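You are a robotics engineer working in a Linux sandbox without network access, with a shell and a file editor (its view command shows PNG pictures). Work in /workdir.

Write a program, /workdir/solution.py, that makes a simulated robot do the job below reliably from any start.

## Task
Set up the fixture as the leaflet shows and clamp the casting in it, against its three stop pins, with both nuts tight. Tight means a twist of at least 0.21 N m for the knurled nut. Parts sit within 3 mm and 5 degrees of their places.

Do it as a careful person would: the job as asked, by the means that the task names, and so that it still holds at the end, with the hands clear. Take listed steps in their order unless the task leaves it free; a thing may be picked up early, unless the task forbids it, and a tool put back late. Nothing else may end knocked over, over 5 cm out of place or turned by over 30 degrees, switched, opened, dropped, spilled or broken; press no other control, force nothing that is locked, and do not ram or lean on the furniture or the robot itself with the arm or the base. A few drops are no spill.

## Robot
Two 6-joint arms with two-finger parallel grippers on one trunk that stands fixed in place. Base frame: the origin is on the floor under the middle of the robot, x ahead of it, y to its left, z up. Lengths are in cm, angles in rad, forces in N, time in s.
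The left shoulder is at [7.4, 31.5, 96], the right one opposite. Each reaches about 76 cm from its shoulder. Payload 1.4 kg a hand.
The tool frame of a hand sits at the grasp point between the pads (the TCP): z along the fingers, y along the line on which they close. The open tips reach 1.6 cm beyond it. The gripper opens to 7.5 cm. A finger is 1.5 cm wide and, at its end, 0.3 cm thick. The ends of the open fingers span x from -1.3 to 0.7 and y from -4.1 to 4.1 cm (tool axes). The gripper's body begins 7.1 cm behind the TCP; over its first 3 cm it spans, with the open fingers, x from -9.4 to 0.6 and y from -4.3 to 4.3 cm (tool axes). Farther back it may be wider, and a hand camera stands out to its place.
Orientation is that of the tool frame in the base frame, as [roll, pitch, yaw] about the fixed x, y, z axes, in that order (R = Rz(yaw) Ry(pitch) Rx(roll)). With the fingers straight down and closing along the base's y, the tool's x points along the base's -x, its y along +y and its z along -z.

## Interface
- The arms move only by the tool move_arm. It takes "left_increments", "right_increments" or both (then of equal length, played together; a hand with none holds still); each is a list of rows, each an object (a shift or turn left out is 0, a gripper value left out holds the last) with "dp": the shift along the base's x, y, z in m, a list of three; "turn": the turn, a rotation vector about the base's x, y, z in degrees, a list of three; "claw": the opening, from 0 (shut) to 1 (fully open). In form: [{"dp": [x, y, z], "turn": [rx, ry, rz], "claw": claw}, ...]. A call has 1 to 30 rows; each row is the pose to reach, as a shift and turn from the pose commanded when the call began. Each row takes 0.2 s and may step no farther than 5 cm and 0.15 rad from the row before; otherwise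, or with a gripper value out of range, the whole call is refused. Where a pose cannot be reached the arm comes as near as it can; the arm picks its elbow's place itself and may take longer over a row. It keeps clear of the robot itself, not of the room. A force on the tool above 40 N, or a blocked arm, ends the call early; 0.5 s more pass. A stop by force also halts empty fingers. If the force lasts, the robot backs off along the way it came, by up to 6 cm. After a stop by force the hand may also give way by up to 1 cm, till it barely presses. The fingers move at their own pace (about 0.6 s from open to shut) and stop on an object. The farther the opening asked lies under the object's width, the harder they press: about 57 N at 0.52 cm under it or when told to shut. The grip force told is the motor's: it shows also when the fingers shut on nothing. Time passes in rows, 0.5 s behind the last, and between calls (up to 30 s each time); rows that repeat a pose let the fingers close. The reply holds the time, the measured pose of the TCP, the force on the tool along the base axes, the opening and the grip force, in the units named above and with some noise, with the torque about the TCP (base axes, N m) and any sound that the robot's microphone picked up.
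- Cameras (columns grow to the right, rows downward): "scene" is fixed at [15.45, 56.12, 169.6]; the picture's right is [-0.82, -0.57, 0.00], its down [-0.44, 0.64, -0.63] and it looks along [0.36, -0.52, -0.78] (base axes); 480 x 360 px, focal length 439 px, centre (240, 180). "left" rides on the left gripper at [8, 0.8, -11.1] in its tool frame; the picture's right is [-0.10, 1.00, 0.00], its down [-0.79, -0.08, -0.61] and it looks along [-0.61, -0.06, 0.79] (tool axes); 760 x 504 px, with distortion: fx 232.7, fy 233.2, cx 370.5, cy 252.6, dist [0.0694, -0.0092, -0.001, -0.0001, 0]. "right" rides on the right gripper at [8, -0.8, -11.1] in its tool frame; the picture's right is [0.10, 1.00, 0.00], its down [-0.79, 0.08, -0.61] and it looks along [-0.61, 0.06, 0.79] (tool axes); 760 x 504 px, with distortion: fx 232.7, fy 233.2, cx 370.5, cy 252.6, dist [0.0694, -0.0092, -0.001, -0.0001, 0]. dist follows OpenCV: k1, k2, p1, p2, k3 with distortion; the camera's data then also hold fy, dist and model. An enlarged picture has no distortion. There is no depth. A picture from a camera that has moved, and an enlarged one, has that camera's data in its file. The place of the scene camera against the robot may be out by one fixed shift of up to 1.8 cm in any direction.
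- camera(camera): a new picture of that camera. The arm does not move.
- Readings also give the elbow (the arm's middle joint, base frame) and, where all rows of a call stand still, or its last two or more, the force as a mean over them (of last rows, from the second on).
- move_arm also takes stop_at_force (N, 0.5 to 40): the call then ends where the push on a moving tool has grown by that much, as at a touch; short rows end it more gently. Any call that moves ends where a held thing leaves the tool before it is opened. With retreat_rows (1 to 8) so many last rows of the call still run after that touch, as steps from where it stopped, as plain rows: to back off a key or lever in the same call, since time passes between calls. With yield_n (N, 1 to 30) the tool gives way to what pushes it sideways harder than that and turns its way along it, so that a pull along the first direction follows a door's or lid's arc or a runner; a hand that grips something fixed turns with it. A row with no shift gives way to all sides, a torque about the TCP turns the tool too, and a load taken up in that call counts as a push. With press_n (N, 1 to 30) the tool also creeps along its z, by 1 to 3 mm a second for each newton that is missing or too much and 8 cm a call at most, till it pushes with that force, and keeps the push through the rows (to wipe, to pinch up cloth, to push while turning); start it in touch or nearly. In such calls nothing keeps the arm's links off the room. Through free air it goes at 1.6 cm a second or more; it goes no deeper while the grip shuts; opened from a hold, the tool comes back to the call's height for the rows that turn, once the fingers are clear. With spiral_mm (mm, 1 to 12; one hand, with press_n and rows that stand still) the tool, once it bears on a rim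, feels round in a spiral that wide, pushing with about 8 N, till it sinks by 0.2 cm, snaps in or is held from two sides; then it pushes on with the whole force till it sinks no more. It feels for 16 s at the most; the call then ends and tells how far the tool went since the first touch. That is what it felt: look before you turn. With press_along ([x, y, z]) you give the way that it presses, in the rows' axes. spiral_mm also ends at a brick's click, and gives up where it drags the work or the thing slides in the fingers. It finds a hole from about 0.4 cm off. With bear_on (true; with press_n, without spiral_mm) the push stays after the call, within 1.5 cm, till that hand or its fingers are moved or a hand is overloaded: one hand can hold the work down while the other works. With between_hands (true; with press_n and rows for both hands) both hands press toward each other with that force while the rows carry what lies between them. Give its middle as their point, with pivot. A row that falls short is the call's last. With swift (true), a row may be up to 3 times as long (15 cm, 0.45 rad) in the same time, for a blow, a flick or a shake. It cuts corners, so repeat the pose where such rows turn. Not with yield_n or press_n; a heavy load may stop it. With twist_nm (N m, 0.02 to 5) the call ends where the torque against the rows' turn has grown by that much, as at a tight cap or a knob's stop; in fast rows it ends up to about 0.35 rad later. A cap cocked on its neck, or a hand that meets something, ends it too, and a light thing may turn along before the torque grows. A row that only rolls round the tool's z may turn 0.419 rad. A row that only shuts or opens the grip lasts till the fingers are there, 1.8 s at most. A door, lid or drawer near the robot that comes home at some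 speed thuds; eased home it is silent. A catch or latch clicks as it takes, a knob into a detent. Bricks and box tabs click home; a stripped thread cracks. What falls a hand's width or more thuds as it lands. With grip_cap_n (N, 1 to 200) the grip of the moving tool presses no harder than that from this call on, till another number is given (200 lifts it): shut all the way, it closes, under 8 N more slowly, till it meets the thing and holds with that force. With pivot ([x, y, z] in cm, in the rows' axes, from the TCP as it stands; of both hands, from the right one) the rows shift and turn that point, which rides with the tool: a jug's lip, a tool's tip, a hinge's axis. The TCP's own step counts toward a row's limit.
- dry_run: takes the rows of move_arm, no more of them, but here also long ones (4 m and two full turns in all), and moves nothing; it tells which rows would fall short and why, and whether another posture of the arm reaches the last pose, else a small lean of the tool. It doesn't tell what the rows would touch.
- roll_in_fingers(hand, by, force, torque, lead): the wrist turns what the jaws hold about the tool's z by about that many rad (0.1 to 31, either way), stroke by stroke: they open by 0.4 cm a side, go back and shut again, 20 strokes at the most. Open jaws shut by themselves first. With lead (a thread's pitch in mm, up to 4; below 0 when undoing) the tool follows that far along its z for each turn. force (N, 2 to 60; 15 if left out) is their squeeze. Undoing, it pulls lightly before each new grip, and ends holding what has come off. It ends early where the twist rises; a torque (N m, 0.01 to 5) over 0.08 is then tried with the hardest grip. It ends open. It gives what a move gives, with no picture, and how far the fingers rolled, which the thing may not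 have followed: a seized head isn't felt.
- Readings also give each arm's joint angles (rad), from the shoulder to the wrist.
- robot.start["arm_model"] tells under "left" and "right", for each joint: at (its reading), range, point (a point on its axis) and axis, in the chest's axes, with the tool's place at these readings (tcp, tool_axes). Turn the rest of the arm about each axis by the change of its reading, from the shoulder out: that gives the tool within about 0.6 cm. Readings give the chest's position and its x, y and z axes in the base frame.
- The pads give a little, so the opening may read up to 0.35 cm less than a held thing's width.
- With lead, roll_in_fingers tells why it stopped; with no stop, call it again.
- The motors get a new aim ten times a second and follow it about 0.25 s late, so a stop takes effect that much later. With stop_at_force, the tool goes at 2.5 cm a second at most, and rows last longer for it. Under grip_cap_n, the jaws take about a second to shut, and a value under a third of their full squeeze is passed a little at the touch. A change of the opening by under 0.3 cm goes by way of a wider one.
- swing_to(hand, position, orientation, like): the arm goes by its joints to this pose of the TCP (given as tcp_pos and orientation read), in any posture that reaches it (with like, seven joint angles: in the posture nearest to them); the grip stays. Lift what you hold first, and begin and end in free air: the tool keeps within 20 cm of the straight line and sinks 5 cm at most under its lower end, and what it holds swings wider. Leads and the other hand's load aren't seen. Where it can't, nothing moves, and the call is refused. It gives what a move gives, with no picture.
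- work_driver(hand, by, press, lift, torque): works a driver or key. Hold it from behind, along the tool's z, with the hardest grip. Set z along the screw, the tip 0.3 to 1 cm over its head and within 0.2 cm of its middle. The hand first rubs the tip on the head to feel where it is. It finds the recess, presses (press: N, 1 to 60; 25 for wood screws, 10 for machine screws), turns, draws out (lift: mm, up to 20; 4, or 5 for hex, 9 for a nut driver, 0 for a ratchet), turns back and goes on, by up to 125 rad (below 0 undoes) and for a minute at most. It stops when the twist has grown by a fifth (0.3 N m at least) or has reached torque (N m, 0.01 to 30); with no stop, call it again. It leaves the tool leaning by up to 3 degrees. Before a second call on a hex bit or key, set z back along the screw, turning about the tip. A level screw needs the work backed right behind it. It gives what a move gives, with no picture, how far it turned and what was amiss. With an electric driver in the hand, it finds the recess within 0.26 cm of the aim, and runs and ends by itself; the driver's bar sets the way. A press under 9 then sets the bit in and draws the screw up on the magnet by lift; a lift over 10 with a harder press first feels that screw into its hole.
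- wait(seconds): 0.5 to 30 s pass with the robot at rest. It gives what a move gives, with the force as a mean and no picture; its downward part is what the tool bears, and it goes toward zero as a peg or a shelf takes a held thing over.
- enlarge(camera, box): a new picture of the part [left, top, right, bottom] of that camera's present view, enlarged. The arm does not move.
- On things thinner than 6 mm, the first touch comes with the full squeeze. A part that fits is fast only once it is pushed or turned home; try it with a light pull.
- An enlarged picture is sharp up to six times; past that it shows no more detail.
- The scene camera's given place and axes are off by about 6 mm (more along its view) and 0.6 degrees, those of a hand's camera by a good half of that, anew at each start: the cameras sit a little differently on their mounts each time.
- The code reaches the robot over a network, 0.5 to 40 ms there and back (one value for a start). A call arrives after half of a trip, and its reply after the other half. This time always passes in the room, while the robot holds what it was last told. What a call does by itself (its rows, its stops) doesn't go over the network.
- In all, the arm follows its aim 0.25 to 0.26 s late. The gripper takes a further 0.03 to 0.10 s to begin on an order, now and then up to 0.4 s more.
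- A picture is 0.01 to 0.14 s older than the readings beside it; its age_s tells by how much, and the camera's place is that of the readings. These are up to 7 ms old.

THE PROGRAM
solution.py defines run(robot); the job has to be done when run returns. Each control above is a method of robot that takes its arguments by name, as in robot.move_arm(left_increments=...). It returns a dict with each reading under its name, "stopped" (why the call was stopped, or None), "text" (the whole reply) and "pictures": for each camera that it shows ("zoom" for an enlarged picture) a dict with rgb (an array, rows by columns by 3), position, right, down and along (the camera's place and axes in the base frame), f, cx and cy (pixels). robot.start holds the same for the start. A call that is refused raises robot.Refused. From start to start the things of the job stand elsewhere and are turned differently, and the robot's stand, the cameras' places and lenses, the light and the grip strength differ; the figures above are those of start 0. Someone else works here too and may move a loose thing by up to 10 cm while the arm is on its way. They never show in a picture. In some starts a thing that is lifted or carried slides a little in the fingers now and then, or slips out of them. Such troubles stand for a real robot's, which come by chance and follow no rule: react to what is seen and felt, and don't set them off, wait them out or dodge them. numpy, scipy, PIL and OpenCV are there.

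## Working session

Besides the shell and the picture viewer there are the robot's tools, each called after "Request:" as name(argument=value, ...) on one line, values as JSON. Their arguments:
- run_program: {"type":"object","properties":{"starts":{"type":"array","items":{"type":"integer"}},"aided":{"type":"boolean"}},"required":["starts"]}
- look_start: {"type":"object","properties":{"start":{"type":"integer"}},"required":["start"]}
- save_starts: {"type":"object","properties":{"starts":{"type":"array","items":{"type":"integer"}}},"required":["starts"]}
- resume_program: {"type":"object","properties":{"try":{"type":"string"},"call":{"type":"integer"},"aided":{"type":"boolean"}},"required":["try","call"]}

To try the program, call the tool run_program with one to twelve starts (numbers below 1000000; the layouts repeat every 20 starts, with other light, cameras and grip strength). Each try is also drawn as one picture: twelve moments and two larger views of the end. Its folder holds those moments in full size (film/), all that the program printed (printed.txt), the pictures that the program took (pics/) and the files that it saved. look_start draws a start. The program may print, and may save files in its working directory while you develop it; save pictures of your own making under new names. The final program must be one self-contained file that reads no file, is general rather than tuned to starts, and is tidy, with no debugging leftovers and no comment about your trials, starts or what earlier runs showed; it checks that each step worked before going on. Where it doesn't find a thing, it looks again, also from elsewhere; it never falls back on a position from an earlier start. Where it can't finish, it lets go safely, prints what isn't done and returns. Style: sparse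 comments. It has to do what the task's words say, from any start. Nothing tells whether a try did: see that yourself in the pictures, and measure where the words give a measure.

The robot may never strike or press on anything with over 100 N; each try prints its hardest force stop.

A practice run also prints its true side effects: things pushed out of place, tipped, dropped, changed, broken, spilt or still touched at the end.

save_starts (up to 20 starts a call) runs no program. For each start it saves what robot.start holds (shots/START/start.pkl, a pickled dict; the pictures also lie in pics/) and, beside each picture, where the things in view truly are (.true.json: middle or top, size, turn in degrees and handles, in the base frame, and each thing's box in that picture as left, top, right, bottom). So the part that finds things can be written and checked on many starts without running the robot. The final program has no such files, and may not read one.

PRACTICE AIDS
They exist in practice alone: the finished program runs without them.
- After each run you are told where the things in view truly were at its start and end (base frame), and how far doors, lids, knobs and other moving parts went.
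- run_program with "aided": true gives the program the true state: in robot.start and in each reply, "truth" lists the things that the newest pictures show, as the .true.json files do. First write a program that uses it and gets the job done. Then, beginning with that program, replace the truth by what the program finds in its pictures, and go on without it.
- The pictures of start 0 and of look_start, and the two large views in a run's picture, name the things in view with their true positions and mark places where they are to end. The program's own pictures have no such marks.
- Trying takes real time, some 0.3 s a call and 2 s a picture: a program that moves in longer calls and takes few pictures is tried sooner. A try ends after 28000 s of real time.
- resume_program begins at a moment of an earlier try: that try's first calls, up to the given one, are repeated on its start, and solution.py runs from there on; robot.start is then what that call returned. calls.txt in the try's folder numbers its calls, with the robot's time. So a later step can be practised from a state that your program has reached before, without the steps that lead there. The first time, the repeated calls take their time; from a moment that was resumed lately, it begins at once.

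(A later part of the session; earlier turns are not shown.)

```bash
cd /workdir; cut -c1-170 runs/014_start0/dbg.txt | head -150
```

```text
002   travel r [ 0.07  0.25  0.10  0.58 -0.01  0.26] elb 1.54 fr [ 0.04  0.07 -0.05  0.03 -0.12  0.00] [ 0.25  0.74  0.41  0.39  0.28  0.32]
004   travel l [-0.11  0.14  0.13  0.37 -0.45  0.41] elb 1.53 fr [-0.01 -0.21  0.07 -0.05  0.12  0.09] [ 0.28  0.63  0.40  0.46  0.28  0.39]
005   travel l [-0.13  0.03 -0.02  0.07  0.33 -0.16] elb 1.54 fr [-0.01 -0.20  0.06 -0.01  0.11  0.04] [ 0.28  0.62  0.39  0.43  0.28  0.36]
006  cal l True 0.91 122 [ 0.11  0.48 -0.37 -0.28  0.05  0.08]
008   travel l [ 0.52 -0.13 -0.16 -0.58 -0.56 -0.11] elb 0.78 fr [-0.08 -0.02  0.03 -0.15  0.04 -0.03] [ 0.23  0.72  0.42  0.32  0.23  0.32]
009  reg l True 0.9 483 [-0.64  2.20 -0.21 -0.57 -0.26  3.19]
010   travel l [-0.35  0.03 -0.04  0.08  0.54 -0.02] elb 1.53 fr [-0.07 -0.13  0.08 -0.09  0.04 -0.02] [ 0.22  0.79  0.45  0.28  0.23  0.32]
011  reg l True 0.77 668 [-1.18 -0.42  0.44 -1.15 -0.76  0.13]
012  scan 4.24 rest pad [  1.32  31.78   0.00] -0 s0.98 m1.81; rest pad [ 1.31 22.76 -0.00] -0 s0.98 m1.78; rest pad [ 6.79 27.28 -0.01] 0 s0.94 m1.72; knurled nut [-7.15
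012 CHECKPOINT
012 PLAN rest pad [ 1.31 22.76 -0.00] [ 3.90  3.50  0.00] h-9 t32 o3.8 m0.80 h-13 t32 o3.8 m0.75 3.4
013   travel l [ 0.13 -0.11 -0.05 -0.08 -0.21 -0.22] elb 1.75 fr [-0.04 -0.05  0.06 -0.13  0.01 -0.06] [ 0.23  0.84  0.45  0.31  0.21  0.30]
014  again rest pad True 0.68* 0.36 0.25 [ 0.03 -0.21 -0.10 -0.40  0.20  0.00]
016  again rest pad True 0.71* [ 0.11 -0.03 -0.01  0.64  0.95  0.00]
017   nudge [ 0.14 -0.14 -0.54] -> [ 0.01 -0.07  0.04] [ 0.20 -0.10  0.00]
018   grip 0 1.64 57.0 [-0.01 -0.07 -0.01 -0.18  0.04 -0.25]
019   go [ 0.18 -0.04  0.32 -0.08 -0.16 -0.03] F [-1.20 -0.30 -2.60]
020   travel l [ 0.32  0.01  0.14 -0.05 -0.53 -0.01] elb 1.19 fr [-0.05 -0.07  0.04 -0.20 -0.01 -0.12] [ 0.24  0.82  0.43  0.34  0.26  0.27]
021  reg l True 0.96 413 [ 0.24  0.31 -0.17  0.73 -0.12 -0.22]
021  held True 0.92* [ 0.02 -0.02 -0.06  0.09  1.02 -0.06] at [ 3.72  3.84  1.22] 1.69 -4.13
022   go [-0.01 -0.02 -0.12 -0.00 -0.08  0.00] F [ 3.50 -1.60  0.30]
023  reg l True 0.92 275 [-0.00  0.07 -0.04  0.04  0.09  0.13]
023  held True 0.77* [ 0.03  0.00 -0.04  0.04 -0.04 -0.01] at [ 3.86  3.61  0.49] 0.14 -3.81
024   nudge [ 0.04 -0.11 -0.24] -> [ 0.18 -0.03  0.02] [ 0.20 -0.50  0.10]
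025   nudge [ 0.18 -0.03  0.02] -> [ 0.05 -0.03 -0.04] [ 0.20 -0.20  0.00]
026   go [ 0.19 -0.06 -0.10 -0.30 -0.17  0.10] F [-1.90  1.20  4.60]
026   lift 1.25 [-0.20  0.07]
027   lift 0.68 [-0.01 -0.02]
028   go [ 0.02  0.07  0.23 -0.08  0.13  0.27] F [-0.70 -1.40  3.40]
028   lift -0.13 [-0.01 -0.07]
028 LIFT -0.13
030   grip 3.8 3.83 0.0 [-0.01  0.00 -0.00  0.05  0.00 -0.10]
031   go [ 0.01  0.00  0.17  0.08  0.17 -0.00] F [-0.90  0.10 -1.40]
032  reg l True 0.91 353 [ 0.00  0.07 -0.03  0.06  0.05  0.10]
032 INSPECT rest pad True 0.79* 0.57 0.31 [-0.01  0.00 -0.02 -0.21 -0.15 -0.00]
032 CHECKPOINT
032 PLAN rest pad [  1.32  31.78   0.00] [ 0.00 -6.00  0.00] h2 t29 o3.8 m0.80 h-38 t29 o3.8 m0.80 3.41
033   travel l [ 0.00  0.01  0.07 -0.05  0.02  0.08] elb 1.71 fr [-0.04 -0.06 -0.01 -0.13  0.04 -0.13] [ 0.24  0.82  0.49  0.47  0.23  0.29]
034  again rest pad True 0.74* 0.27 0.20 [ 0.11  0.35 -0.32  0.33 -0.78  0.00]
036  again rest pad True 0.72* [ 0.08 -0.00 -0.04  0.00 -0.29 -0.00]
037   nudge [ 0.11 -0.06 -0.71] -> [ 0.17 -0.06  0.12] [-0.20 -0.50 -0.00]
038   nudge [ 0.17 -0.06  0.12] -> [-0.08  0.02  0.03] [ 0.00  0.10  0.10]
039   grip 0 1.63 56.1 [ 0.08  0.02  0.03  0.04 -0.19  0.02]
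040   go [ 0.23  0.01  0.26 -0.00 -0.21 -0.00] F [-1.00 -0.20 -2.20]
041   travel l [ 0.16  0.02  0.17  0.04 -0.28  0.16] elb 0.77 fr [-0.06 -0.04 -0.07 -0.13  0.02 -0.08] [ 0.24  0.83  0.46  0.47  0.24  0.31]
042  reg l True 1.0 317 [ 0.05 -0.10 -0.06  0.09 -0.11 -0.11]
042  held True 0.76 0.92* 0.92 [ 0.07 -0.02 -0.12 -0.10  3.89  0.05] at [-0.30 -6.00  1.35] 4.05 -39.84
043   go [ 0.09 -0.03  0.35 -0.27 -0.34 -0.07] F [ 4.80 -5.20 -0.70]
044  reg l True 0.99 330 [ 0.03  0.13 -0.05  0.12  0.09  0.04]
044  held True 0.84* [ 0.04  0.00 -0.05 -0.29 -0.34  0.19] at [-0.11 -5.78  0.01] 0.46 -39.44
045   nudge [ 0.11 -0.22  0.24] -> [ 0.08 -0.01  0.04] [ 0.20  0.20  0.10]
046   nudge [ 0.08 -0.01  0.04] -> [ 0.03 -0.06  0.07] [ 0.00  0.40  0.40]
047  reg l True 1.0 335 [ 0.03  0.01  0.03 -0.02 -0.03  0.04]
047  held True 0.78* [ 0.00 -0.00 -0.01 -0.01 -0.06  0.01] at [-0.01 -5.93  0.21] 0.5 -39.94
048   nudge [ 0.01 -0.07  0.04] -> [ 0.06 -0.06  0.06] [ 0.10  0.30  0.00]
049   nudge [ 0.06 -0.06  0.06] -> [-0.02  0.01  0.02] [ 0.30  0.50 -0.00]
050   go [ 0.07 -0.06  0.30 -0.16 -0.14 -0.02] F [-5.40  3.00  2.50]
050   lift 0.85 [-0.07  0.07]
050   lift 0.85 [-0.07  0.07]
051   go [ 0.04 -0.04  0.19 -0.09 -0.07 -0.01] F [-1.50  0.30  4.90]
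051   lift -0.09 [-0.05  0.05]
051 LIFT -0.09
053   grip 3.8 3.86 0.0 [ 0.01  0.01  0.02  0.01 -0.04  0.03]
054   go [-0.03  0.06  0.04  0.06  0.05  0.08] F [-0.60 -0.40 -1.50]
055  reg l True 1.0 331 [ 0.01  0.02 -0.04  0.01  0.03  0.07]
055 INSPECT rest pad True 0.77* 0.46 0.24 [-0.02  0.02 -0.02 -0.32 -0.18  0.00]
055 CHECKPOINT
055 PLAN rest pad [ 6.79 27.28 -0.01] [-3.90  3.50  0.00] h-3 t14 o3.8 m0.63 h-17 t14 o3.8 m0.69 5.63
056   travel l [ 0.06 -0.28 -0.01 -0.23 -0.20 -0.07] elb 0.64 fr [-0.07 -0.24 -0.00 -0.15  0.01 -0.02] [ 0.25  0.93  0.47  0.49  0.19  0.28]
057  again rest pad True 0.90* 0.38 0.19 [-0.06  0.27 -0.44  0.59  0.04  0.00]
059  again rest pad True 0.85* [ 0.02  0.06  0.01 -0.05 -0.47  0.00]
060   nudge [-0.13 -0.04 -0.76] -> [-0.12 -0.01 -0.02] [-0.00  0.20  0.20]
061   grip 0 1.65 57.3 [ 0.03 -0.00 -0.02 -0.00 -0.07 -0.00]
062   go [ 0.04 -0.02  0.23 -0.08  0.03 -0.03] F [ 0.90 -0.70 -1.60]
063   travel l [ 0.16 -0.00  0.06 -0.03 -0.13  0.07] elb 1.03 fr [-0.10 -0.11 -0.08 -0.08  0.02  0.05] [ 0.23  0.99  0.44  0.46  0.20  0.23]
064  reg l True 0.85 560 [-0.06 -0.30  0.11 -0.19 -0.19  0.21]
064  held True 0.72 0.83* 0.55 [-0.11 -0.03  0.11 -0.17  1.31  0.04] at [-4.03  3.14  1.46] 1.2 -13.59
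065   go [-0.07 -0.01 -0.08 -0.01  0.26 -0.06] F [ 7.10 -4.70 -1.20]
066  reg l True 0.66 205 [-0.02  0.09 -0.06  0.08  0.14  0.16]
066  held True 0.81* [ 0.04 -0.01 -0.04 -0.42  2.11  0.11] at [-3.94  3.65  0.45] 2.1 -13.5
067   nudge [ 0.04 -0.15 -0.20] -> [ 0.15 -0.09  0.14] [-1.00 -2.10 -0.10]
068   nudge [ 0.15 -0.09  0.14] -> [-0.10  0.01  0.07] [-0.80 -1.50 -0.20]
069   nudge [-0.10  0.01  0.07] -> [ 0.02 -0.06  0.24] [-0.90 -1.70  0.20]
070   nudge [ 0.02 -0.06  0.24] -> [-0.05 -0.01  0.17] [-0.80 -1.50  0.20]
071   nudge [-0.05 -0.01  0.17] -> [-0.01 -0.02  0.21] [-0.80 -1.60  0.10]
072   nudge [-0.01 -0.02  0.21] -> [ 0.03 -0.05  0.18] [-0.90 -1.70  0.10]
073   go [-0.06  0.07  0.56 -0.02 -0.34 -0.07] F [ 5.20 -2.40 -0.80]
073   lift 0.59 [ 0.04 -0.07]
073   lift 0.59 [ 0.04 -0.07]
074   go [-0.05  0.05  0.13  0.20  0.07  0.04] F [ 4.10 -2.30 -0.30]
074   lift -0.03 [ 0.06 -0.06]
074 LIFT -0.03
076   grip 3.8 3.85 0.0 [-0.00 -0.01 -0.00 -0.03  0.01  0.11]
077   go [-0.01  0.01  0.13 -0.05 -0.00  0.11] F [ 0.00 -0.30 -1.40]
078  reg l True 0.69 222 [-0.00  0.01  0.03  0.04  0.00 -0.06]
078 INSPECT rest pad True 0.81* 0.81 0.18 [-0.01 -0.03 -0.05  0.05 -0.16 -0.00]
078 CHECKPOINT
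078 PLAN stop pin [ 1.31 18.25 -0.01] [ 5.79 -5.50  0.00] h-14 t41 o3.4 m0.80 h-20 t41 o3.4 m0.75 3.55
079   travel l [ 0.04  0.01  0.18  0.02 -0.19 -0.23] elb 1.89 fr [-0.10 -0.19 -0.09 -0.01 -0.03  0.08] [ 0.23  0.93  0.43  0.46  0.21  0.32]
080  again stop pin True 0.86* 0.56 0.37 [ 0.19  0.01 -0.25  0.10  0.13 -0.00]
082  again stop pin True 0.82* [-0.08 -0.03  0.00  0.25  0.60 -0.00]
083   nudge [ 0.06 -0.07 -0.58] -> [-0.15 -0.03 -0.11] [ 0.00  0.10 -0.20]
084   nudge [-0.15 -0.03 -0.11] -> [ 0.11 -0.06  0.03] [-0.10 -0.60 -0.00]
085   nudge [ 0.11 -0.06  0.03] -> [-0.03  0.07 -0.09] [ 0.20 -0.30  0.10]
086   grip 0 1.28 57.3 [ 0.01  0.03  0.00  0.09 -0.03  0.08]
087   go [ 0.25 -0.08  0.14 -0.08 -0.28 -0.03] F [-0.30 -0.10 -2.70]
088   travel l [ 0.15 -0.10  0.10 -0.01 -0.59  0.09] elb 0.9 fr [-0.06 -0.15 -0.10 -0.11  0.01 -0.00] [ 0.25  0.94  0.43  0.44  0.30  0.33]
089  reg l True 0.94 295 [ 0.12  0.11  0.02  0.19 -0.11 -0.51]
089  held True 0.80* 0.80 0.79 [-0.08 -0.01 -0.01 -0.10  0.04  0.08] at [ 5.76 -5.31  1.47] 0.58 -5.67
090   go [ 0.11 -0.05  0.23 -0.18 -0.58  0.15] F [-2.90  3.60  1.20]
091  reg l True 0.97 190 [ 0.02  0.03  0.02 -0.02 -0.04  0.03]
091  held True 0.79* [ 0.08  0.01 -0.05 -0.16  1.51  0.15] at [ 5.54 -5.36  0.18] 2.08 -5.19
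092   nudge [ 0.25 -0.14  0.07] -> [ 0.12 -0.10  0.05] [-0.90 -1.60  0.40]
093   nudge [ 0.12 -0.10  0.05] -> [ 0.03 -0.02 -0.01] [-0.70 -1.40  0.20]
094   go [-0.02 -0.02  0.65 -0.06 -0.38 -0.20] F [ 6.40 -4.90 -0.20]
094   lift 0.49 [-0.01  0.03]
094   lift 0.49 [-0.01  0.03]
095   go [ 0.05  0.01  0.13 -0.03 -0.01 -0.04] F [-0.90  0.20  3.30]
095   lift -0.03 [-0.05 -0.01]
095 LIFT -0.03
097   grip 3.4 3.4 0.1 [-0.01  0.00  0.01 -0.01 -0.01  0.00]
098   go [-0.04  0.08  0.10  0.10  0.09  0.11] F [-0.70  0.00 -1.40]
099  reg l True 0.97 209 [-0.02  0.06 -0.06  0.13  0.05  0.04]
099 INSPECT stop pin True 0.83* 0.66 0.53 [ 0.07 -0.03 -0.02  0.13  0.10 -0.00]
099 CHECKPOINT
099 PLAN stop pin [ 6.83 18.24 -0.01] [ 5.79  7.20  0.00] h-13 t26 o3.4 m0.80 h-9 t26 o2.6 m0.75 2.71
100   travel l [-0.04 -0.02 -0.24  0.01  0.21 -0.07] elb 1.09 fr [-0.05 -0.23 -0.04 -0.18  0.07  0.01] [ 0.26  1.00  0.45  0.52  0.34  0.30]
101  again stop pin True 0.87* 0.52 0.31 [ 0.10  0.19 -0.34  0.48  0.11 -0.00]
103  again stop pin True 0.81* [-0.07  0.04  0.07  0.05  0.83 -0.00]
104   nudge [-0.11  0.06 -0.61] -> [-0.25  0.02 -0.14] [ 0.00  0.70  0.10]
105   nudge [-0.25  0.02 -0.14] -> [-0.07  0.02 -0.08] [ 0.20  0.30 -0.30]
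106   grip 0 1.26 56.9 [-0.18  0.07 -0.03  0.20  0.47  0.05]
107   go [ 0.23 -0.04  0.27 -0.11 -0.47 -0.00] F [-0.70  0.10 -2.30]
108   travel l [ 0.07  0.15  0.20 -0.20 -0.05 -0.14] elb 0.91 fr [-0.13 -0.21 -0.05 -0.04 -0.02 -0.07] [ 0.23  1.01  0.45  0.52  0.30  0.24]
109  reg l True 0.88 323 [-0.00 -0.22  0.09 -0.60 -0.01 -0.17]
109  held True 0.58 0.85* 0.56 [ 0.28 -0.00  1.33  0.01 -2.51 -0.01] at [ 6.12  6.70  0.09] 2.57 3.65
110   go [ 0.25  0.04  0.47  0.01 -0.52  0.40] F [-9.10  3.30 -0.60]
111  reg l True 0.83 369 [ 0.07  0.02 -0.04  0.06 -0.19  0.24]
111  held True 0.78* [-0.02 -0.00  0.06  0.14  0.54 -0.07] at [ 5.60  7.17 -0.16] 0.88 3.48
112   nudge [ 0.19  0.03  0.41] -> [ 0.07 -0.09  0.19] [-0.20 -0.60 -0.10]
113   nudge [ 0.07 -0.09  0.19] -> [ 0.06 -0.08 -0.01] [-0.10 -0.50 -0.10]
114   nudge [ 0.06 -0.08 -0.01] -> [ 0.23 -0.05  0.11] [ 0.10 -0.80 -0.60]
115   nudge [ 0.23 -0.05  0.11] -> [-0.08  0.04  0.09] [ 0.20 -0.20 -0.20]
116   nudge [-0.08  0.04  0.09] -> [ 0.11 -0.04 -0.00] [-0.10 -0.60  0.50]
117   nudge [ 0.11 -0.04 -0.00] -> [ 0.07 -0.04 -0.04] [-0.10 -0.50  0.50]
118  reg l True 0.86 405 [ 0.00  0.03 -0.06  0.07  0.01 -0.02]
118  held True 0.77* [-0.00 -0.00  0.02 -0.02  0.26  0.01] at [ 5.72  7.27  0.22] 0.78 3.11
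119   nudge [ 0.06 -0.07  0.03] -> [ 0.04 -0.08  0.03] [-0.00 -0.70 -0.60]
120   nudge [ 0.04 -0.08  0.03] -> [ 0.07 -0.04  0.06] [ 0.10 -0.80 -1.00]
121   nudge [ 0.07 -0.04  0.06] -> [ 0.06 -0.09 -0.17] [ 0.20 -0.50 -1.00]
```

```bash
cd /workdir; ls; wc -l src/*.py dev/*.py; cat dev/mk.sh; cat dev/x1.py; cat dev/h.py
```

```text
dev
pics
runs
shots
solution.py
src
start0
   91 src/a_base.py
  165 src/b_shapes.py
  197 src/c_vision.py
  168 src/d_parts.py
  309 src/e_arm.py
  185 src/f_sight.py
  159 src/g_hands.py
   66 dev/ba.py
   56 dev/base0.py
    1 dev/fake.py
   51 dev/fing.py
  121 dev/h.py
   20 dev/jl.py
   33 dev/kin.py
   18 dev/lib.py
    3 dev/mont.py
    9 dev/pic.py
   27 dev/replay.py
   44 dev/shape.py
   43 dev/u.py
   20 dev/x1.py
   20 dev/x2.py
 1806 total
#!/bin/bash
# mk.sh [extra files]: builds solution.py
cd /workdir; for f in src/*.py "$@"; do cat $f; echo; echo; done > solution.py
def run(robot):
    c=Handler(robot);arm=c.left
    if not resume(c):
        for a in (c.right,c.left): c.take_viewpoint(a,0)
        c.find_plate(arm);c.survey(arm,[PAD,PIN,POST,WASHER,NUT])
    for kind in (PAD,PIN,POST):
        for x,y in HOLES[kind.name]:
            seat=Pose((x,y,0))
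            if any(norm(t.pose.p-seat.p)<1 for t in c.placed): continue
            checkpoint(c)
            thing=min((t for t in c.loose if t.kind is kind),key=lambda t:(round(t.pose.p[0]/4),t.pose.p[1]))
            s0,s1=c.plan(arm,thing,seat)
            if not c.pick(arm,thing,s0): dbg('pick failed');return
            c.bring(arm,seat,s1,SPIGOT+1.5)
            arm.go(c.carrying(arm,seat.moved((SPIGOT+.4)*Z),s1),.6)
            c.enter(arm,seat,s1,SPIGOT)
            c.lower(arm,seat,s1,0.1,2.0);dbg('LIFT',c.lift_of(arm,seat))
            c.let_go(arm,s1)
            c.inspect(arm,thing,seat);thing.pose=seat;c.placed.append(thing)
    checkpoint(c)
import pickle,time,os,sys,traceback
np.set_printoptions(precision=2,suppress=True,linewidth=250,floatmode="fixed",sign=" ")
D=vec(1,1,1,57.3,57.3,57.3)
class DBG: n=0;log=[];f=None;dir='.';draw=True;truth={};k=0
def dbg(*a):
    if DBG.f is None: DBG.f=open(DBG.dir+'/dbg.txt','w')
    print('%03d'%DBG.n,*[round(float(x),2) if isinstance(x,(float,np.floating)) else x for x in a],file=DBG.f,flush=True)
class Logged:
    def __init__(s,r): s.r=r;s.start=DBG.start=pickle.load(open(RESUME,'rb'))['start'] if RESUME else dict(r.start);s.Refused=getattr(r,'Refused',Exception)
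    def __getattr__(s,name):
        def call(**k):
            r=getattr(s.r,name)(**k);DBG.n+=1
            DBG.log.append((name,k,{a:({c:{x:y for x,y in p.items() if x!='rgb'} for c,p in b.items()} if a=='pictures' else b) for a,b in r.items()}))
            if r.get('stopped'): dbg('STOPPED',r['stopped'])
            t=r.get('text','')
            for w in ('reach','sound','heard','clear of','thud','click'):
                if w in t: dbg('TEXT',[l for l in t.split('\n') if w in l][0][:260]);break
            return r
        return call
def _draw(view,pts,tag,col=(255,0,255)):
    if not DBG.draw: return
    if getattr(view,'im',None) is None: view.im=view.rgb.copy();view.n=DBG.n
    for p in view.project(pts):
        if np.abs(p).max()<5000: cv2.circle(view.im,(int(round(p[0]*8)),int(round(p[1]*8))),6,col,-1,cv2.LINE_AA,3)
    cv2.imwrite(DBG.dir+'/o_%03d.jpg'%view.n,view.im[...,::-1],[1,88])
_fe=fit_edges
def fit_edges(view,model,*a,**k):
    f=_fe(view,model,*a,**k);DBG.fit=f;DBG.model=model;return f
def _last(view,col):
    P,_,c,_=DBG.model(DBG.fit.values,None);p=view.pose;view.pose=c;_draw(view,P,'',col);view.pose=p
def hook(cls,name):
    def deco(g):
        f=getattr(cls,name,None)
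        if f: setattr(cls,name,lambda *a,**k:g(f,*a,**k))
    return deco
@hook(Cell,'register')
def _(f,c,arm,view,*a,**k):
    p=arm.pose;r=f(c,arm,view,*a,**k);dbg(' reg',arm.side[0],r,DBG.fit.support,DBG.fit.count,p.to(arm.pose)*D);_last(view,(0,255,0));return r
@hook(Cell,'calibrate')
def _(f,c,arm,view,*a,**k):
    p=arm.mount;r=f(c,arm,view,*a,**k);dbg(' cal',arm.side[0],r,DBG.fit.support,DBG.fit.count,p.to(arm.mount)*D);_last(view,(0,255,255));return r
@hook(Cell,'scan')
def _(f,c,arm,view,*a,**k):
    t=time.time();r=f(c,arm,view,*a,**k);dbg(' scan',time.time()-t,'; '.join('%s %s %.0f s%.2f m%.2f'%(x.kind.name,x.pose.p,x.pose.yaw,x.support,x.merit) for x in r))
    for x in r: _draw(view,x.pose(x.edges(view.pose.p,.15)[0]),'')
    return r
_fb=fit_body
def fit_body(view,body,*a,**k):
    f=_fb(view,body,*a,**k);DBG.fits.append((f,DBG.model,f.support));return f
DBG.fits=[]
def _chosen(view,pose,col=(255,0,255)):
    s=' '.join('%.2f%s'%(x[2],'*' if x[0].pose is pose else '') for x in DBG.fits)
    for f,m,_ in DBG.fits:
        if f.pose is pose: DBG.fit,DBG.model=f,m;_last(view,col)
    return s
@hook(Cell,'find_again')
def _(f,c,arm,thing,*a,**k):
    DBG.fits=[];p=thing.pose;r=f(c,arm,thing,*a,**k);dbg(' again',thing.kind.name,r,_chosen(DBG.view,thing.pose),p.to(thing.pose)*D);return r
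@hook(Cell,'fit_held')
def _(f,c,arm,view,*a,**k):
    DBG.fits=[];p=arm.in_hand;r=f(c,arm,view,*a,**k);dbg(' held',r,_chosen(view,arm.held.pose),p.to(arm.in_hand)*D,'at',arm.held.pose(Z*arm.held.kind.low),arm.held.pose.lean,arm.held.pose.yaw);return r
@hook(Handler,'inspect')
def _(f,c,arm,thing,seat,*a,**k):
    DBG.fits=[];r=f(c,arm,thing,seat,*a,**k);dbg('INSPECT',thing.kind.name,r,_chosen(DBG.view,thing.pose),seat.to(thing.pose)*D);return r
@hook(Handler,'plan')
def _(f,c,arm,thing,seat,*a,**k):
    t=time.time();r=f(c,arm,thing,seat,*a,**k);dbg('PLAN',thing.kind.name,thing.pose.p,seat.p,*['h%.0f t%.0f o%.1f m%.2f'%(s.heading,s.tilt,s.opening,s.merit) for s in r],time.time()-t);return r
@hook(Handler,'lift_of')
def _(f,c,arm,seat):
    r=f(c,arm,seat);dbg('  lift',r,((arm.pose*arm.in_hand)(Z*arm.held.kind.low)-seat.p)[:2]);return r
KINDS={k.name:k for k in (PAD,PIN,POST,WASHER,NUT,STRAP,CASTING)}
def _pack(v):
    if isinstance(v,Thing): return ('T',v.kind.name,v.pose.p,v.pose.R)
    if isinstance(v,Pose): return ('P',v.p,v.R)
    if isinstance(v,list): return [_pack(x) for x in v]
    return v
def _unpack(v):
    if isinstance(v,tuple) and v[0]=='T': return Thing(KINDS[v[1]],Pose(*v[2:]))
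    if isinstance(v,tuple) and v[0]=='P': return Pose(*v[1:])
    if isinstance(v,list): return [_unpack(x) for x in v]
    return v
def checkpoint(c):
    st={'n':DBG.n,'start':DBG.start,'cell':{k:_pack(v) for k,v in vars(c).items() if k not in('robot','left','right','studs')}}
    for a in (c.left,c.right):
        st[a.side]={k:_pack(v) for k,v in vars(a).items() if k not in('robot','chain','friction','casing','lens')};st[a.side+'f']=vars(a.friction)
        st[a.side]['reading']={k:v for k,v in a.reading.items() if k!='pictures'}
    pickle.dump(st,open(DBG.dir+'/ck_%03d.pkl'%DBG.n,'wb'));dbg('CHECKPOINT')
RESUME=None
def resume(c):
    if not RESUME: return False
    st=pickle.load(open(RESUME,'rb'));DBG.n=st['n']
    for k,v in st['cell'].items(): setattr(c,k,_unpack(v))
    for a in (c.left,c.right):
        for k,v in st[a.side].items(): setattr(a,k,_unpack(v))
        vars(a.friction).update(st[a.side+'f'])
    return True
@hook(Arm,'look')
def _(f,arm,*a,**k):
    DBG.view=f(arm,*a,**k);return DBG.view
@hook(Arm,'nudge')
def _(f,arm,goal,pt,*a,**k):
    p=arm.pose;r=f(arm,goal,pt,*a,**k);dbg('  nudge',goal(pt)-p(pt),'->',goal(pt)-arm.pose(pt),(arm.pose.to(goal)*D)[3:].round(1));return r
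@hook(Arm,'go')
def _(f,arm,goal,*a,**k):
    r=f(arm,goal,*a,**k);dbg('  go',arm.pose.to(goal)*D,'F',arm.read('wrist_force'));return r
@hook(Arm,'grip')
def _(f,arm,o,*a,**k):
    p=arm.pose;r=f(arm,o,*a,**k);dbg('  grip',o,r,arm.read('finger_force'),p.to(arm.pose)*D);return r
_run=run
def run(robot):
    try: _run(Logged(robot))
    finally: pickle.dump((({k:v for k,v in DBG.start.items()}),DBG.log),open(DBG.dir+'/log.pkl','wb'))
DBG.views={}
@hook(Arm,'look')
def _(f,arm,*a,**k):
    v=f(arm,*a,**k)
    if os.environ.get('KEEP'): DBG.views[DBG.n]=(v,arm)
    return v
@hook(Arm,'travel')
def _(f,arm,goal,*a,**k):
    r=f(arm,goal,*a,**k);dbg('  travel',arm.side[0],arm.pose.to(goal)*D,'elb',arm.motors[2],'fr',np.degrees(arm.friction.state[:,0]),np.degrees(arm.friction.state[:,1]));return r
```

```bash
cd /workdir; cat src/a_base.py src/b_shapes.py src/d_parts.py
```

```text
"""Sets up the casting fixture as its leaflet shows and clamps the casting in it.

Lengths are in cm. The world frame is the fixture plate's: its origin lies in the middle of the
plate's face, z points up and x runs from the near stud to the far one.
"""
import functools
import itertools

import cv2
import numpy as np
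from scipy.optimize import least_squares
from scipy.spatial import ConvexHull
from scipy.spatial.transform import Rotation

X, Y, Z = np.eye(3)


class Trouble(Exception):
    """A step did not work out."""


class Lost(Trouble):
    """The held thing has left the fingers."""


def vec(*values):
    return np.array(values, float)


def unit(v):
    return v / (np.linalg.norm(v, axis=-1, keepdims=True) + 1e-12)


def norm(v):
    return float(np.linalg.norm(v))


def rot(w):
    return cv2.Rodrigues(np.array(w, float))[0]


def rotvec(matrix):
    return Rotation.from_matrix(matrix).as_rotvec()


def frame(*axes):
    return Rotation.from_matrix(np.transpose(axes)).as_matrix()


def yawed(degrees):
    return rot(Z * np.radians(degrees))


def wrap(degrees):
    return (degrees + 180.0) % 360.0 - 180.0


def bearing(v):
    return float(np.degrees(np.arctan2(v[1], v[0])))


class Pose:
    def __init__(self, p=(0, 0, 0), R=np.eye(3)):
        self.p, self.R = np.array(p, float), R

    def __call__(self, points):
        return np.asarray(points, float) @ self.R.T + self.p

    def __mul__(self, other):
        return Pose(self(other.p), self.R @ other.R)

    def inverse(self):
        return Pose(-self.p @ self.R, self.R.T)

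    def moved(self, shift, turn=(0, 0, 0)):
        return Pose(self.p + shift, rot(turn) @ self.R)

    def to(self, other):
        """The shift and turn that lead from this pose to the other."""
        return np.r_[other.p - self.p, rotvec(other.R @ self.R.T)]

    def turned_about(self, point, turn):
        return Pose(point + rot(turn) @ (self.p - point), rot(turn) @ self.R)

    @property
    def yaw(self):
        return bearing(self.R[:, 0])

    @property
    def lean(self):
        return float(np.degrees(np.arccos(np.clip(self.R[2, 2], -1, 1))))
# ---------------------------------------------------------------- shapes

def circle(x, y, radius, count=40):
    angles = np.arange(count) * 2 * np.pi / count
    return np.c_[x + radius * np.cos(angles), y + radius * np.sin(angles)]


def rounded(corners):
    """A polygon from (x, y, radius) corners."""
    points = []
    for before, corner, after in zip(np.roll(corners, 1, 0), np.array(corners), np.roll(corners, -1, 0)):
        a, b = unit(before[:2] - corner[:2]), unit(after[:2] - corner[:2])
        half = np.arccos(a @ b) / 2
        middle = corner[:2] + unit(a + b) * corner[2] / np.sin(half)
        first, last = (corner[:2] + v * corner[2] / np.tan(half) - middle for v in (a, b))
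        points += [middle + corner[2] * unit(first + t * (last - first))
                   for t in np.linspace(0, 1, 7 if corner[2] else 1)]
    return np.array(points)


def rectangle(x0, x1, y0, y1, radius=0.0):
    return rounded([(x0, y0, radius), (x1, y0, radius), (x1, y1, radius), (x0, y1, radius)])


def trace(polygon, height, spacing):
    """Points at even steps round a polygon, with their tangents."""
    sides = np.roll(polygon, -1, 0) - polygon
    lengths = np.linalg.norm(sides, axis=1)
    ends = np.cumsum(lengths)
    count = max(int(ends[-1] / spacing), 14)
    at = (np.arange(count) + 0.5) * ends[-1] / count
    side = np.searchsorted(ends, at)
    tangents = unit(sides[side])
    points = polygon[side] + tangents * (at - ends[side] + lengths[side])[:, None]
    return np.c_[points, np.full(count, height)], np.c_[tangents, np.zeros(count)]


def segment(a, b, spacing):
    count = max(int(norm(b - a) / spacing), 1)
    return a + (b - a) * ((np.arange(count) + 0.5) / count)[:, None], np.tile(unit(b - a), (count, 1))


def joined(curves):
    curves = list(curves) + [(np.zeros((0, 3)), np.zeros((0, 3)))]
    return np.vstack([c[0] for c in curves]), np.vstack([c[1] for c in curves])


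class Region:
    """Signed distances to a polygon with holes."""

    def __init__(self, outline, holes=()):
        self.low = outline.min(0) - 1
        self.cell = max(np.ptp(outline, axis=0).max() / 500, 0.015)
        size = ((outline.max(0) + 1 - self.low) / self.cell).astype(int) + 1
        mask = np.zeros(size[::-1], np.uint8)
        for polygon, value in [(outline, 1)] + [(hole, 0) for hole in holes]:
            cv2.fillPoly(mask, [np.round((polygon - self.low) / self.cell * 16).astype(np.int32)], value, shift=4)
        outside, inside = (cv2.distanceTransform(m, cv2.DIST_L2, 5) for m in (1 - mask, mask))
        self.map = (outside - inside + mask) * self.cell

    def distance(self, u, v):
        u, v = (u - self.low[0]) / self.cell, (v - self.low[1]) / self.cell
        i, j = np.clip(v, 0, self.map.shape[0] - 1), np.clip(u, 0, self.map.shape[1] - 1)
        return self.map[(i + 0.5).astype(int), (j + 0.5).astype(int)] + np.hypot(i - v, j - u) * self.cell


class Lathe:
    """A solid of revolution from its (radius, height) profile, which runs up the outside."""

    def __init__(self, profile, at=(0, 0)):
        self.profile, self.at = np.array(profile, float), vec(*at, 0)
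        bore = self.profile.copy()
        bore[bore[:, 0] == 0, 0] = -1
        self.region = Region(bore)
        radius, low, high = self.profile[:, 0].max(), self.profile[:, 1].min(), self.profile[:, 1].max()
        self.bounds = self.at + vec(-radius, -radius, low), self.at + vec(radius, radius, high)

    def distance(self, points):
        points = points - self.at
        return self.region.distance(np.hypot(points[..., 0], points[..., 1]), points[..., 2])

    def edges(self, eye, spacing):
        curves, eye = [], eye - self.at
        for (r0, z0), (r1, z1) in zip(self.profile, np.roll(self.profile, -1, 0)):
            if r0 > 0:
                curves.append(trace(circle(0, 0, r0, 90), z0, spacing))
            if r0 > 0 and z1 - z0 > 0.2:
                graze = (r0 + (r1 - r0) / (z1 - z0) * (eye[2] - z0)) / max(norm(eye[:2]), 1e-6)
                for side in (1, -1) if abs(graze) < 0.9 else ():
                    out = yawed(bearing(eye) + side * np.degrees(np.arccos(graze)))[:, 0]
                    curves.append(segment(r0 * out + z0 * Z, r1 * out + z1 * Z, spacing / 2))
        points, tangents = joined(curves)
        return points + self.at, tangents


class Prism:
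    def __init__(self, outline, low, high, holes=(), marks=()):
        self.outline, self.low, self.high = np.array(outline, float), low, high
        self.drawn = [self.outline, *holes, *marks]
        self.region = Region(self.outline, holes)
        self.bounds = vec(*self.outline.min(0), low), vec(*self.outline.max(0), high)

    def distance(self, points):
        flat = self.region.distance(points[..., 0], points[..., 1])
        upright = np.maximum(self.low - points[..., 2], points[..., 2] - self.high)
        return np.where((flat > 0) & (upright > 0), np.hypot(flat, upright), np.maximum(flat, upright))

    def edges(self, eye, spacing):
        curves = [trace(polygon, self.high, spacing) for polygon in self.drawn]
        curves.append(trace(self.outline, self.low, spacing * 1.5))
        sides = unit(np.roll(self.outline, -1, 0) - self.outline)
        for corner, a, b in zip(self.outline, sides, np.roll(sides, 1, 0)):
            if a @ b < 0.6:
                curves.append(segment(vec(*corner, self.low), vec(*corner, self.high), spacing))
        return joined(curves)


class Hull:
    def __init__(self, points):
        self.planes = np.unique(ConvexHull(points).equations.round(4), axis=0)
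        self.points, self.bounds = points, (points.min(0), points.max(0))

    def distance(self, points):
        return (points @ self.planes[:, :3].T + self.planes[:, 3]).max(-1)


class Body:
    """Solids at a pose."""

    def __init__(self, solids, pose):
        self.solids, self.pose = solids, pose

    def distance(self, points):
        local = self.pose.inverse()(points)
        return np.min([solid.distance(local) for solid in self.solids], 0)

    def corners(self):
        return self.pose([c for solid in self.solids for c in itertools.product(*zip(*solid.bounds))])

    def wires(self):
        """Points on the body's edges and round its sides."""
        return self.pose(joined(solid.edges(eye, 0.5) for solid in self.solids for eye in (99 * X, 99 * Y))[0])

    def hides(self, points, eye, margin):
        inverse = self.pose.inverse()
        points = inverse(points)
        rays = inverse(eye) - points
        hidden = np.zeros(len(points), bool)
        for solid in self.solids:
            with np.errstate(divide='ignore', invalid='ignore'):
                a, b = (solid.bounds[0] - 0.3 - points) / rays, (solid.bounds[1] + 0.3 - points) / rays
            near, far = np.minimum(a, b).max(1).clip(0), np.maximum(a, b).min(1).clip(None, 1)
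            met = np.flatnonzero((near < far) & ~hidden)
            steps = near[met, None] + (far - near)[met, None] * np.linspace(0, 1, 22) ** 1.5
            hidden[met] = solid.distance(points[met, None] + rays[met, None] * steps[..., None]).min(1) < margin
        return hidden

    def edges(self, eye, spacing, others=(), margin=-0.03):
        """The edges that can be seen from the eye, in the body's own frame."""
        local = self.pose.inverse()(eye)
        points, tangents = joined(solid.edges(local, spacing) for solid in self.solids)
        for body in (self, *others):
            seen = ~body.hides(self.pose(points), eye, -0.025 if body is self else margin)
            points, tangents = points[seen], tangents[seen]
        return points, tangents
# ---------------------------------------------------------------- the fixture and its parts

BENCH = -2.0
HOLES = {'rest pad': [(3.9, 3.5), (0.0, -6.0), (-3.9, 3.5)],
         'stop pin': [(5.785, -5.5), (5.785, 7.2), (-2.0, -9.28)],
         'heel post': [(9.8, 3.5), (-9.8, 3.5)]}
PAINT = {'rest pad': (230, 190, 60), 'stop pin': (235, 235, 235), 'heel post': (200, 50, 50)}
RING = (0.935, 1.26)
LABEL = rectangle(-10.8, -9.2, -8.0, -1.0)
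STUDS = [(7.0, 3.5), (-7.0, 3.5)]
STUD_TOP = 6.35
SPIGOT = 1.4
PLATE = Body([Prism(rectangle(-11.93, 11.93, -12.44, 12.44), BENCH, 0, marks=[
    LABEL[::-1], *(circle(x, y, radius)[::way] for holes in HOLES.values() for x, y in holes
                   for radius, way in zip(RING, (1, -1)))])], Pose())
STUD = [Lathe([(0, 0), (0.39, 0), (0.39, STUD_TOP - 0.15), (0.245, STUD_TOP), (0, STUD_TOP)])]


def rectified(view, middle, steps):
    return sample(view.rgb, view.project(middle + np.stack(np.meshgrid(steps, steps, [0]), -1)[:, :, 0]))


def spot_rings(view, plate):
    """The painted rings found near where the plate's pose puts them, and their pixels."""
    radii = np.hypot(*np.meshgrid(*[np.arange(-9, 10) / 6] * 2))
    pattern = np.exp(-((radii - np.mean(RING)) / 0.25) ** 2).astype(np.float32)
    rings, pixels = [], []
    for ring in np.c_[np.vstack(list(HOLES.values())), np.zeros(8)]:
        flat = rectified(view, plate(ring), np.arange(-20, 21) / 6).max(2).astype(np.float32)
        _, score, _, peak = cv2.minMaxLoc(cv2.matchTemplate(flat, pattern, cv2.TM_CCOEFF_NORMED))
        if score > 0.55:
            rings.append(ring)
            pixels.append(view.project(plate(ring) + vec(peak[0] - 11, peak[1] - 11, 0) / 6))
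    return np.array(rings), np.array(pixels)


def spot_plate(view, middle, half, yaws):
    """The plate's likeliest pose near a point, from the picture rectified to the plate's height."""
    def detail(image):
        image = image.astype(np.float32)
        return cv2.GaussianBlur(image, (0, 0), 1.3) - cv2.GaussianBlur(image, (0, 0), 4)

    steps = np.arange(-half - 18, half + 18, 1 / 3)
    flat = detail(rectified(view, middle, steps))
    paint = [(PLATE.solids[0].outline, (50, 50, 50)), (LABEL, (220, 220, 220))]
    for name, holes in HOLES.items():
        paint += [(circle(x, y, r), c) for x, y in holes for r, c in ((RING[1], PAINT[name]), (RING[0], (50, 50, 50)))]
    best = []
    for yaw in yaws:
        drawing = np.full((432, 432, 3), 120, np.uint8)
        for polygon, colour in paint:
            cv2.fillPoly(drawing, [np.int32((polygon @ yawed(yaw)[:2, :2].T + 18) * 12 + 2)], colour)
        pattern = detail(cv2.resize(drawing, (108, 108), interpolation=cv2.INTER_AREA))
        _, score, _, (i, j) = cv2.minMaxLoc(cv2.matchTemplate(flat, pattern, cv2.TM_CCOEFF_NORMED))
        best.append((score, yaw, i, j))
    score, yaw, i, j = max(best)
    return score, Pose(middle + vec(steps[i] + 18, steps[j] + 18, 0), yawed(yaw))


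class Kind:
    """A kind of part. Its origin lies in the face that it rests on, at the place it is held by."""

    def __init__(self, name, solids, tint, spots, width, grip, rests, turns=(0,), weight=0.0, balance=(0, 0, 0)):
        self.name, self.solids, self.tint, self.spots = name, solids, tint, np.array(spots, float)
        self.width, self.grip, self.rests, self.turns = width, grip, rests, turns
        self.weight, self.balance = weight, vec(*balance)
        self.round = len(turns) == 1
        corners = Body(solids, Pose()).corners()
        self.low, self.high = corners[:, 2].min(), corners[:, 2].max()
        self.size = np.ptp(corners, axis=0).max()

    def shows_in(self, view, pose):
        """Whether the picture has this kind's colour where the pose puts it."""
        colour = view.colour(pose(self.spots))
        if colour is None or self.tint == 'black':
            return colour is not None and tint(colour) == 'grey' and colour.mean() < 0.6 * view.bright
        return tint(colour) == self.tint


def peg(*profile):
    return [Lathe([(0, -SPIGOT), (0.36, -SPIGOT), (0.485, 0.15 - SPIGOT), (0.485, 0), *profile])]


def ring_of(radius, height):
    return np.c_[circle(0, 0, radius, 12), np.full(12, height)]


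def slot(x):
    return rounded([(x - 0.7, 4.7, 0.69), (x + 0.7, 4.7, 0.69), (x + 0.7, 10.32, 0.3), (x - 0.7, 10.32, 0.3)])


BOSS = vec(0, -4.92, 0)
PAD = Kind('rest pad', peg((0.9, 0), (0.9, 1.38), (0, 1.38)),
           'yellow', ring_of(0.4, 0.8), 1.8, 0.45, [0.0])
PIN = Kind('stop pin', peg((0.7, 0), (0.7, 3.54), (0.37, 4.0), (0, 4.0)),
           'grey', ring_of(0.4, 2.0), 1.4, 1.9, [0.0])
POST = Kind('heel post', peg((0.9, 0), (0.9, 2.97), (0.3, 2.97), (0.3, 3.46), (0.18, 3.6), (0, 3.6)),
            'red', ring_of(0.4, 1.5), 1.8, 1.3, [0.0])
WASHER = Kind('washer', [Lathe([(0.46, 0), (1.15, 0), (1.15, 0.58), (0.48, 0.58)])],
              'grey', ring_of(0.8, 0.6), 2.3, 0.05, [-0.2, BENCH + 0.8])
NUT = Kind('knurled nut', [Lathe([(0.44, 0), (1.0, 0), (1.0, 0.65), (1.48, 0.65), (1.48, 1.78), (0.46, 1.78)])],
           'black', ring_of(0.9, 1.8), 3.0, 0.65, [BENCH])
STRAP = Kind('strap', [Prism([(3.85, -1.1), (3.85, 1.1), (-2.25, 1.1), (-3.85, 0.6), (-3.85, -0.6), (-2.25, -1.1)],
                             0, 1.2, [circle(0, 0, 0.5), circle(2.85, 0, 0.42)])],
             'blue', ring_of(0.8, 1.2), 2.2, 0.35, [-0.4], range(-24, 25, 8))
CASTING = Kind('casting', [
    Prism(rounded([(-5, -8.5, 1.4), (5, -8.5, 1.4), (5, 8.5, 1.3), (1.77, 8.5, 0.7), (0.72, 6.6, 0),
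                   (-5, 6.01, 0.4)]) - BOSS[:2], 0, 1.58, [slot(2.01), slot(-2.01)]),
    Lathe([(0.9, 1.58), (2.25, 1.58), (1.96, 4.6), (0.95, 4.6)])],
    'grey', ring_of(3.0, 1.6), 4.3, 2.4, [BENCH], range(-20, 21, 5), 6.0, (0.15, 3.4, 1.1))


def tint(rgb):
    red, green, blue = np.asarray(rgb, float) + 8
    if red > 1.9 * green:
        return 'red'
    if blue > 1.55 * red:
        return 'blue'
    if min(red, green) > 1.45 * blue:
        return 'yellow'
    return 'grey'


class Thing(Body):
    def __init__(self, kind, pose):
        super().__init__(kind.solids, pose)
        self.kind = kind

    def overlaps(self, other):
        return min(a.distance(b.pose(b.kind.spots)).min() for a, b in ((self, other), (other, self))) < 0.15


# ---------------------------------------------------------------- the hand

OPENING = 7.5
PINCH = vec(0.2, 0, 1.6)
DOWN = np.diag([-1.0, 1.0, -1.0])
FINGER = [(1.6, -0.55, 0.5, 0.28), (-1.18, -3.1, 0.55, 0.75), (-3.8, -5.9, 0.55, 1.83), (-6.5, -9.4, 0.6, 3.0)]
FINGER_EDGES = [((0.452, 0, 1.603), (-0.8, -0.039, 1.327), 8), ((-0.8, -0.039, 1.327), (-3.44, 0.087, -1.67), 22),
                ((0.452, 0, 1.603), (0.52, 0.265, 1.618), 4), ((0.52, 0.265, 1.618), (0.538, 0.744, -1.176), 18),
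                ((0.538, 0.744, -1.176), (0.554, 1.827, -3.82), 22)]


def box(low, high):
    return Hull(np.array(list(itertools.product(*zip(low, high))), float))


@functools.lru_cache
def hand_solids(opening):
    fingers = [Hull(np.array([(x, side * (opening / 2 + y), z) for z, back, front, thick in FINGER[k:k + 2]
                              for x in (back, front) for y in (0, thick)]))
               for side in (1, -1) for k in range(3)]
    return fingers + [box((-9.4, -4.5, -18), (0.6, 4.5, -6.5))]


def finger_edges(opening):
    return joined((mirror * (np.linspace(a, b, count + 6)[3:-3] + Y * opening / 2),
                   np.tile(mirror * unit(np.subtract(b, a)), (count, 1)))
                  for mirror in (vec(1, 1, 1), vec(1, -1, 1)) for a, b, count in FINGER_EDGES)


def attitude(heading, tilt):
    """The tool's axes with the fingers pointing down and, by the tilt, toward the heading."""
    return yawed(heading) @ rot(-Y * np.radians(tilt)) @ DOWN


def pinching(point, heading, tilt):
    return Pose(point, attitude(heading, tilt)) * Pose(-PINCH)
```

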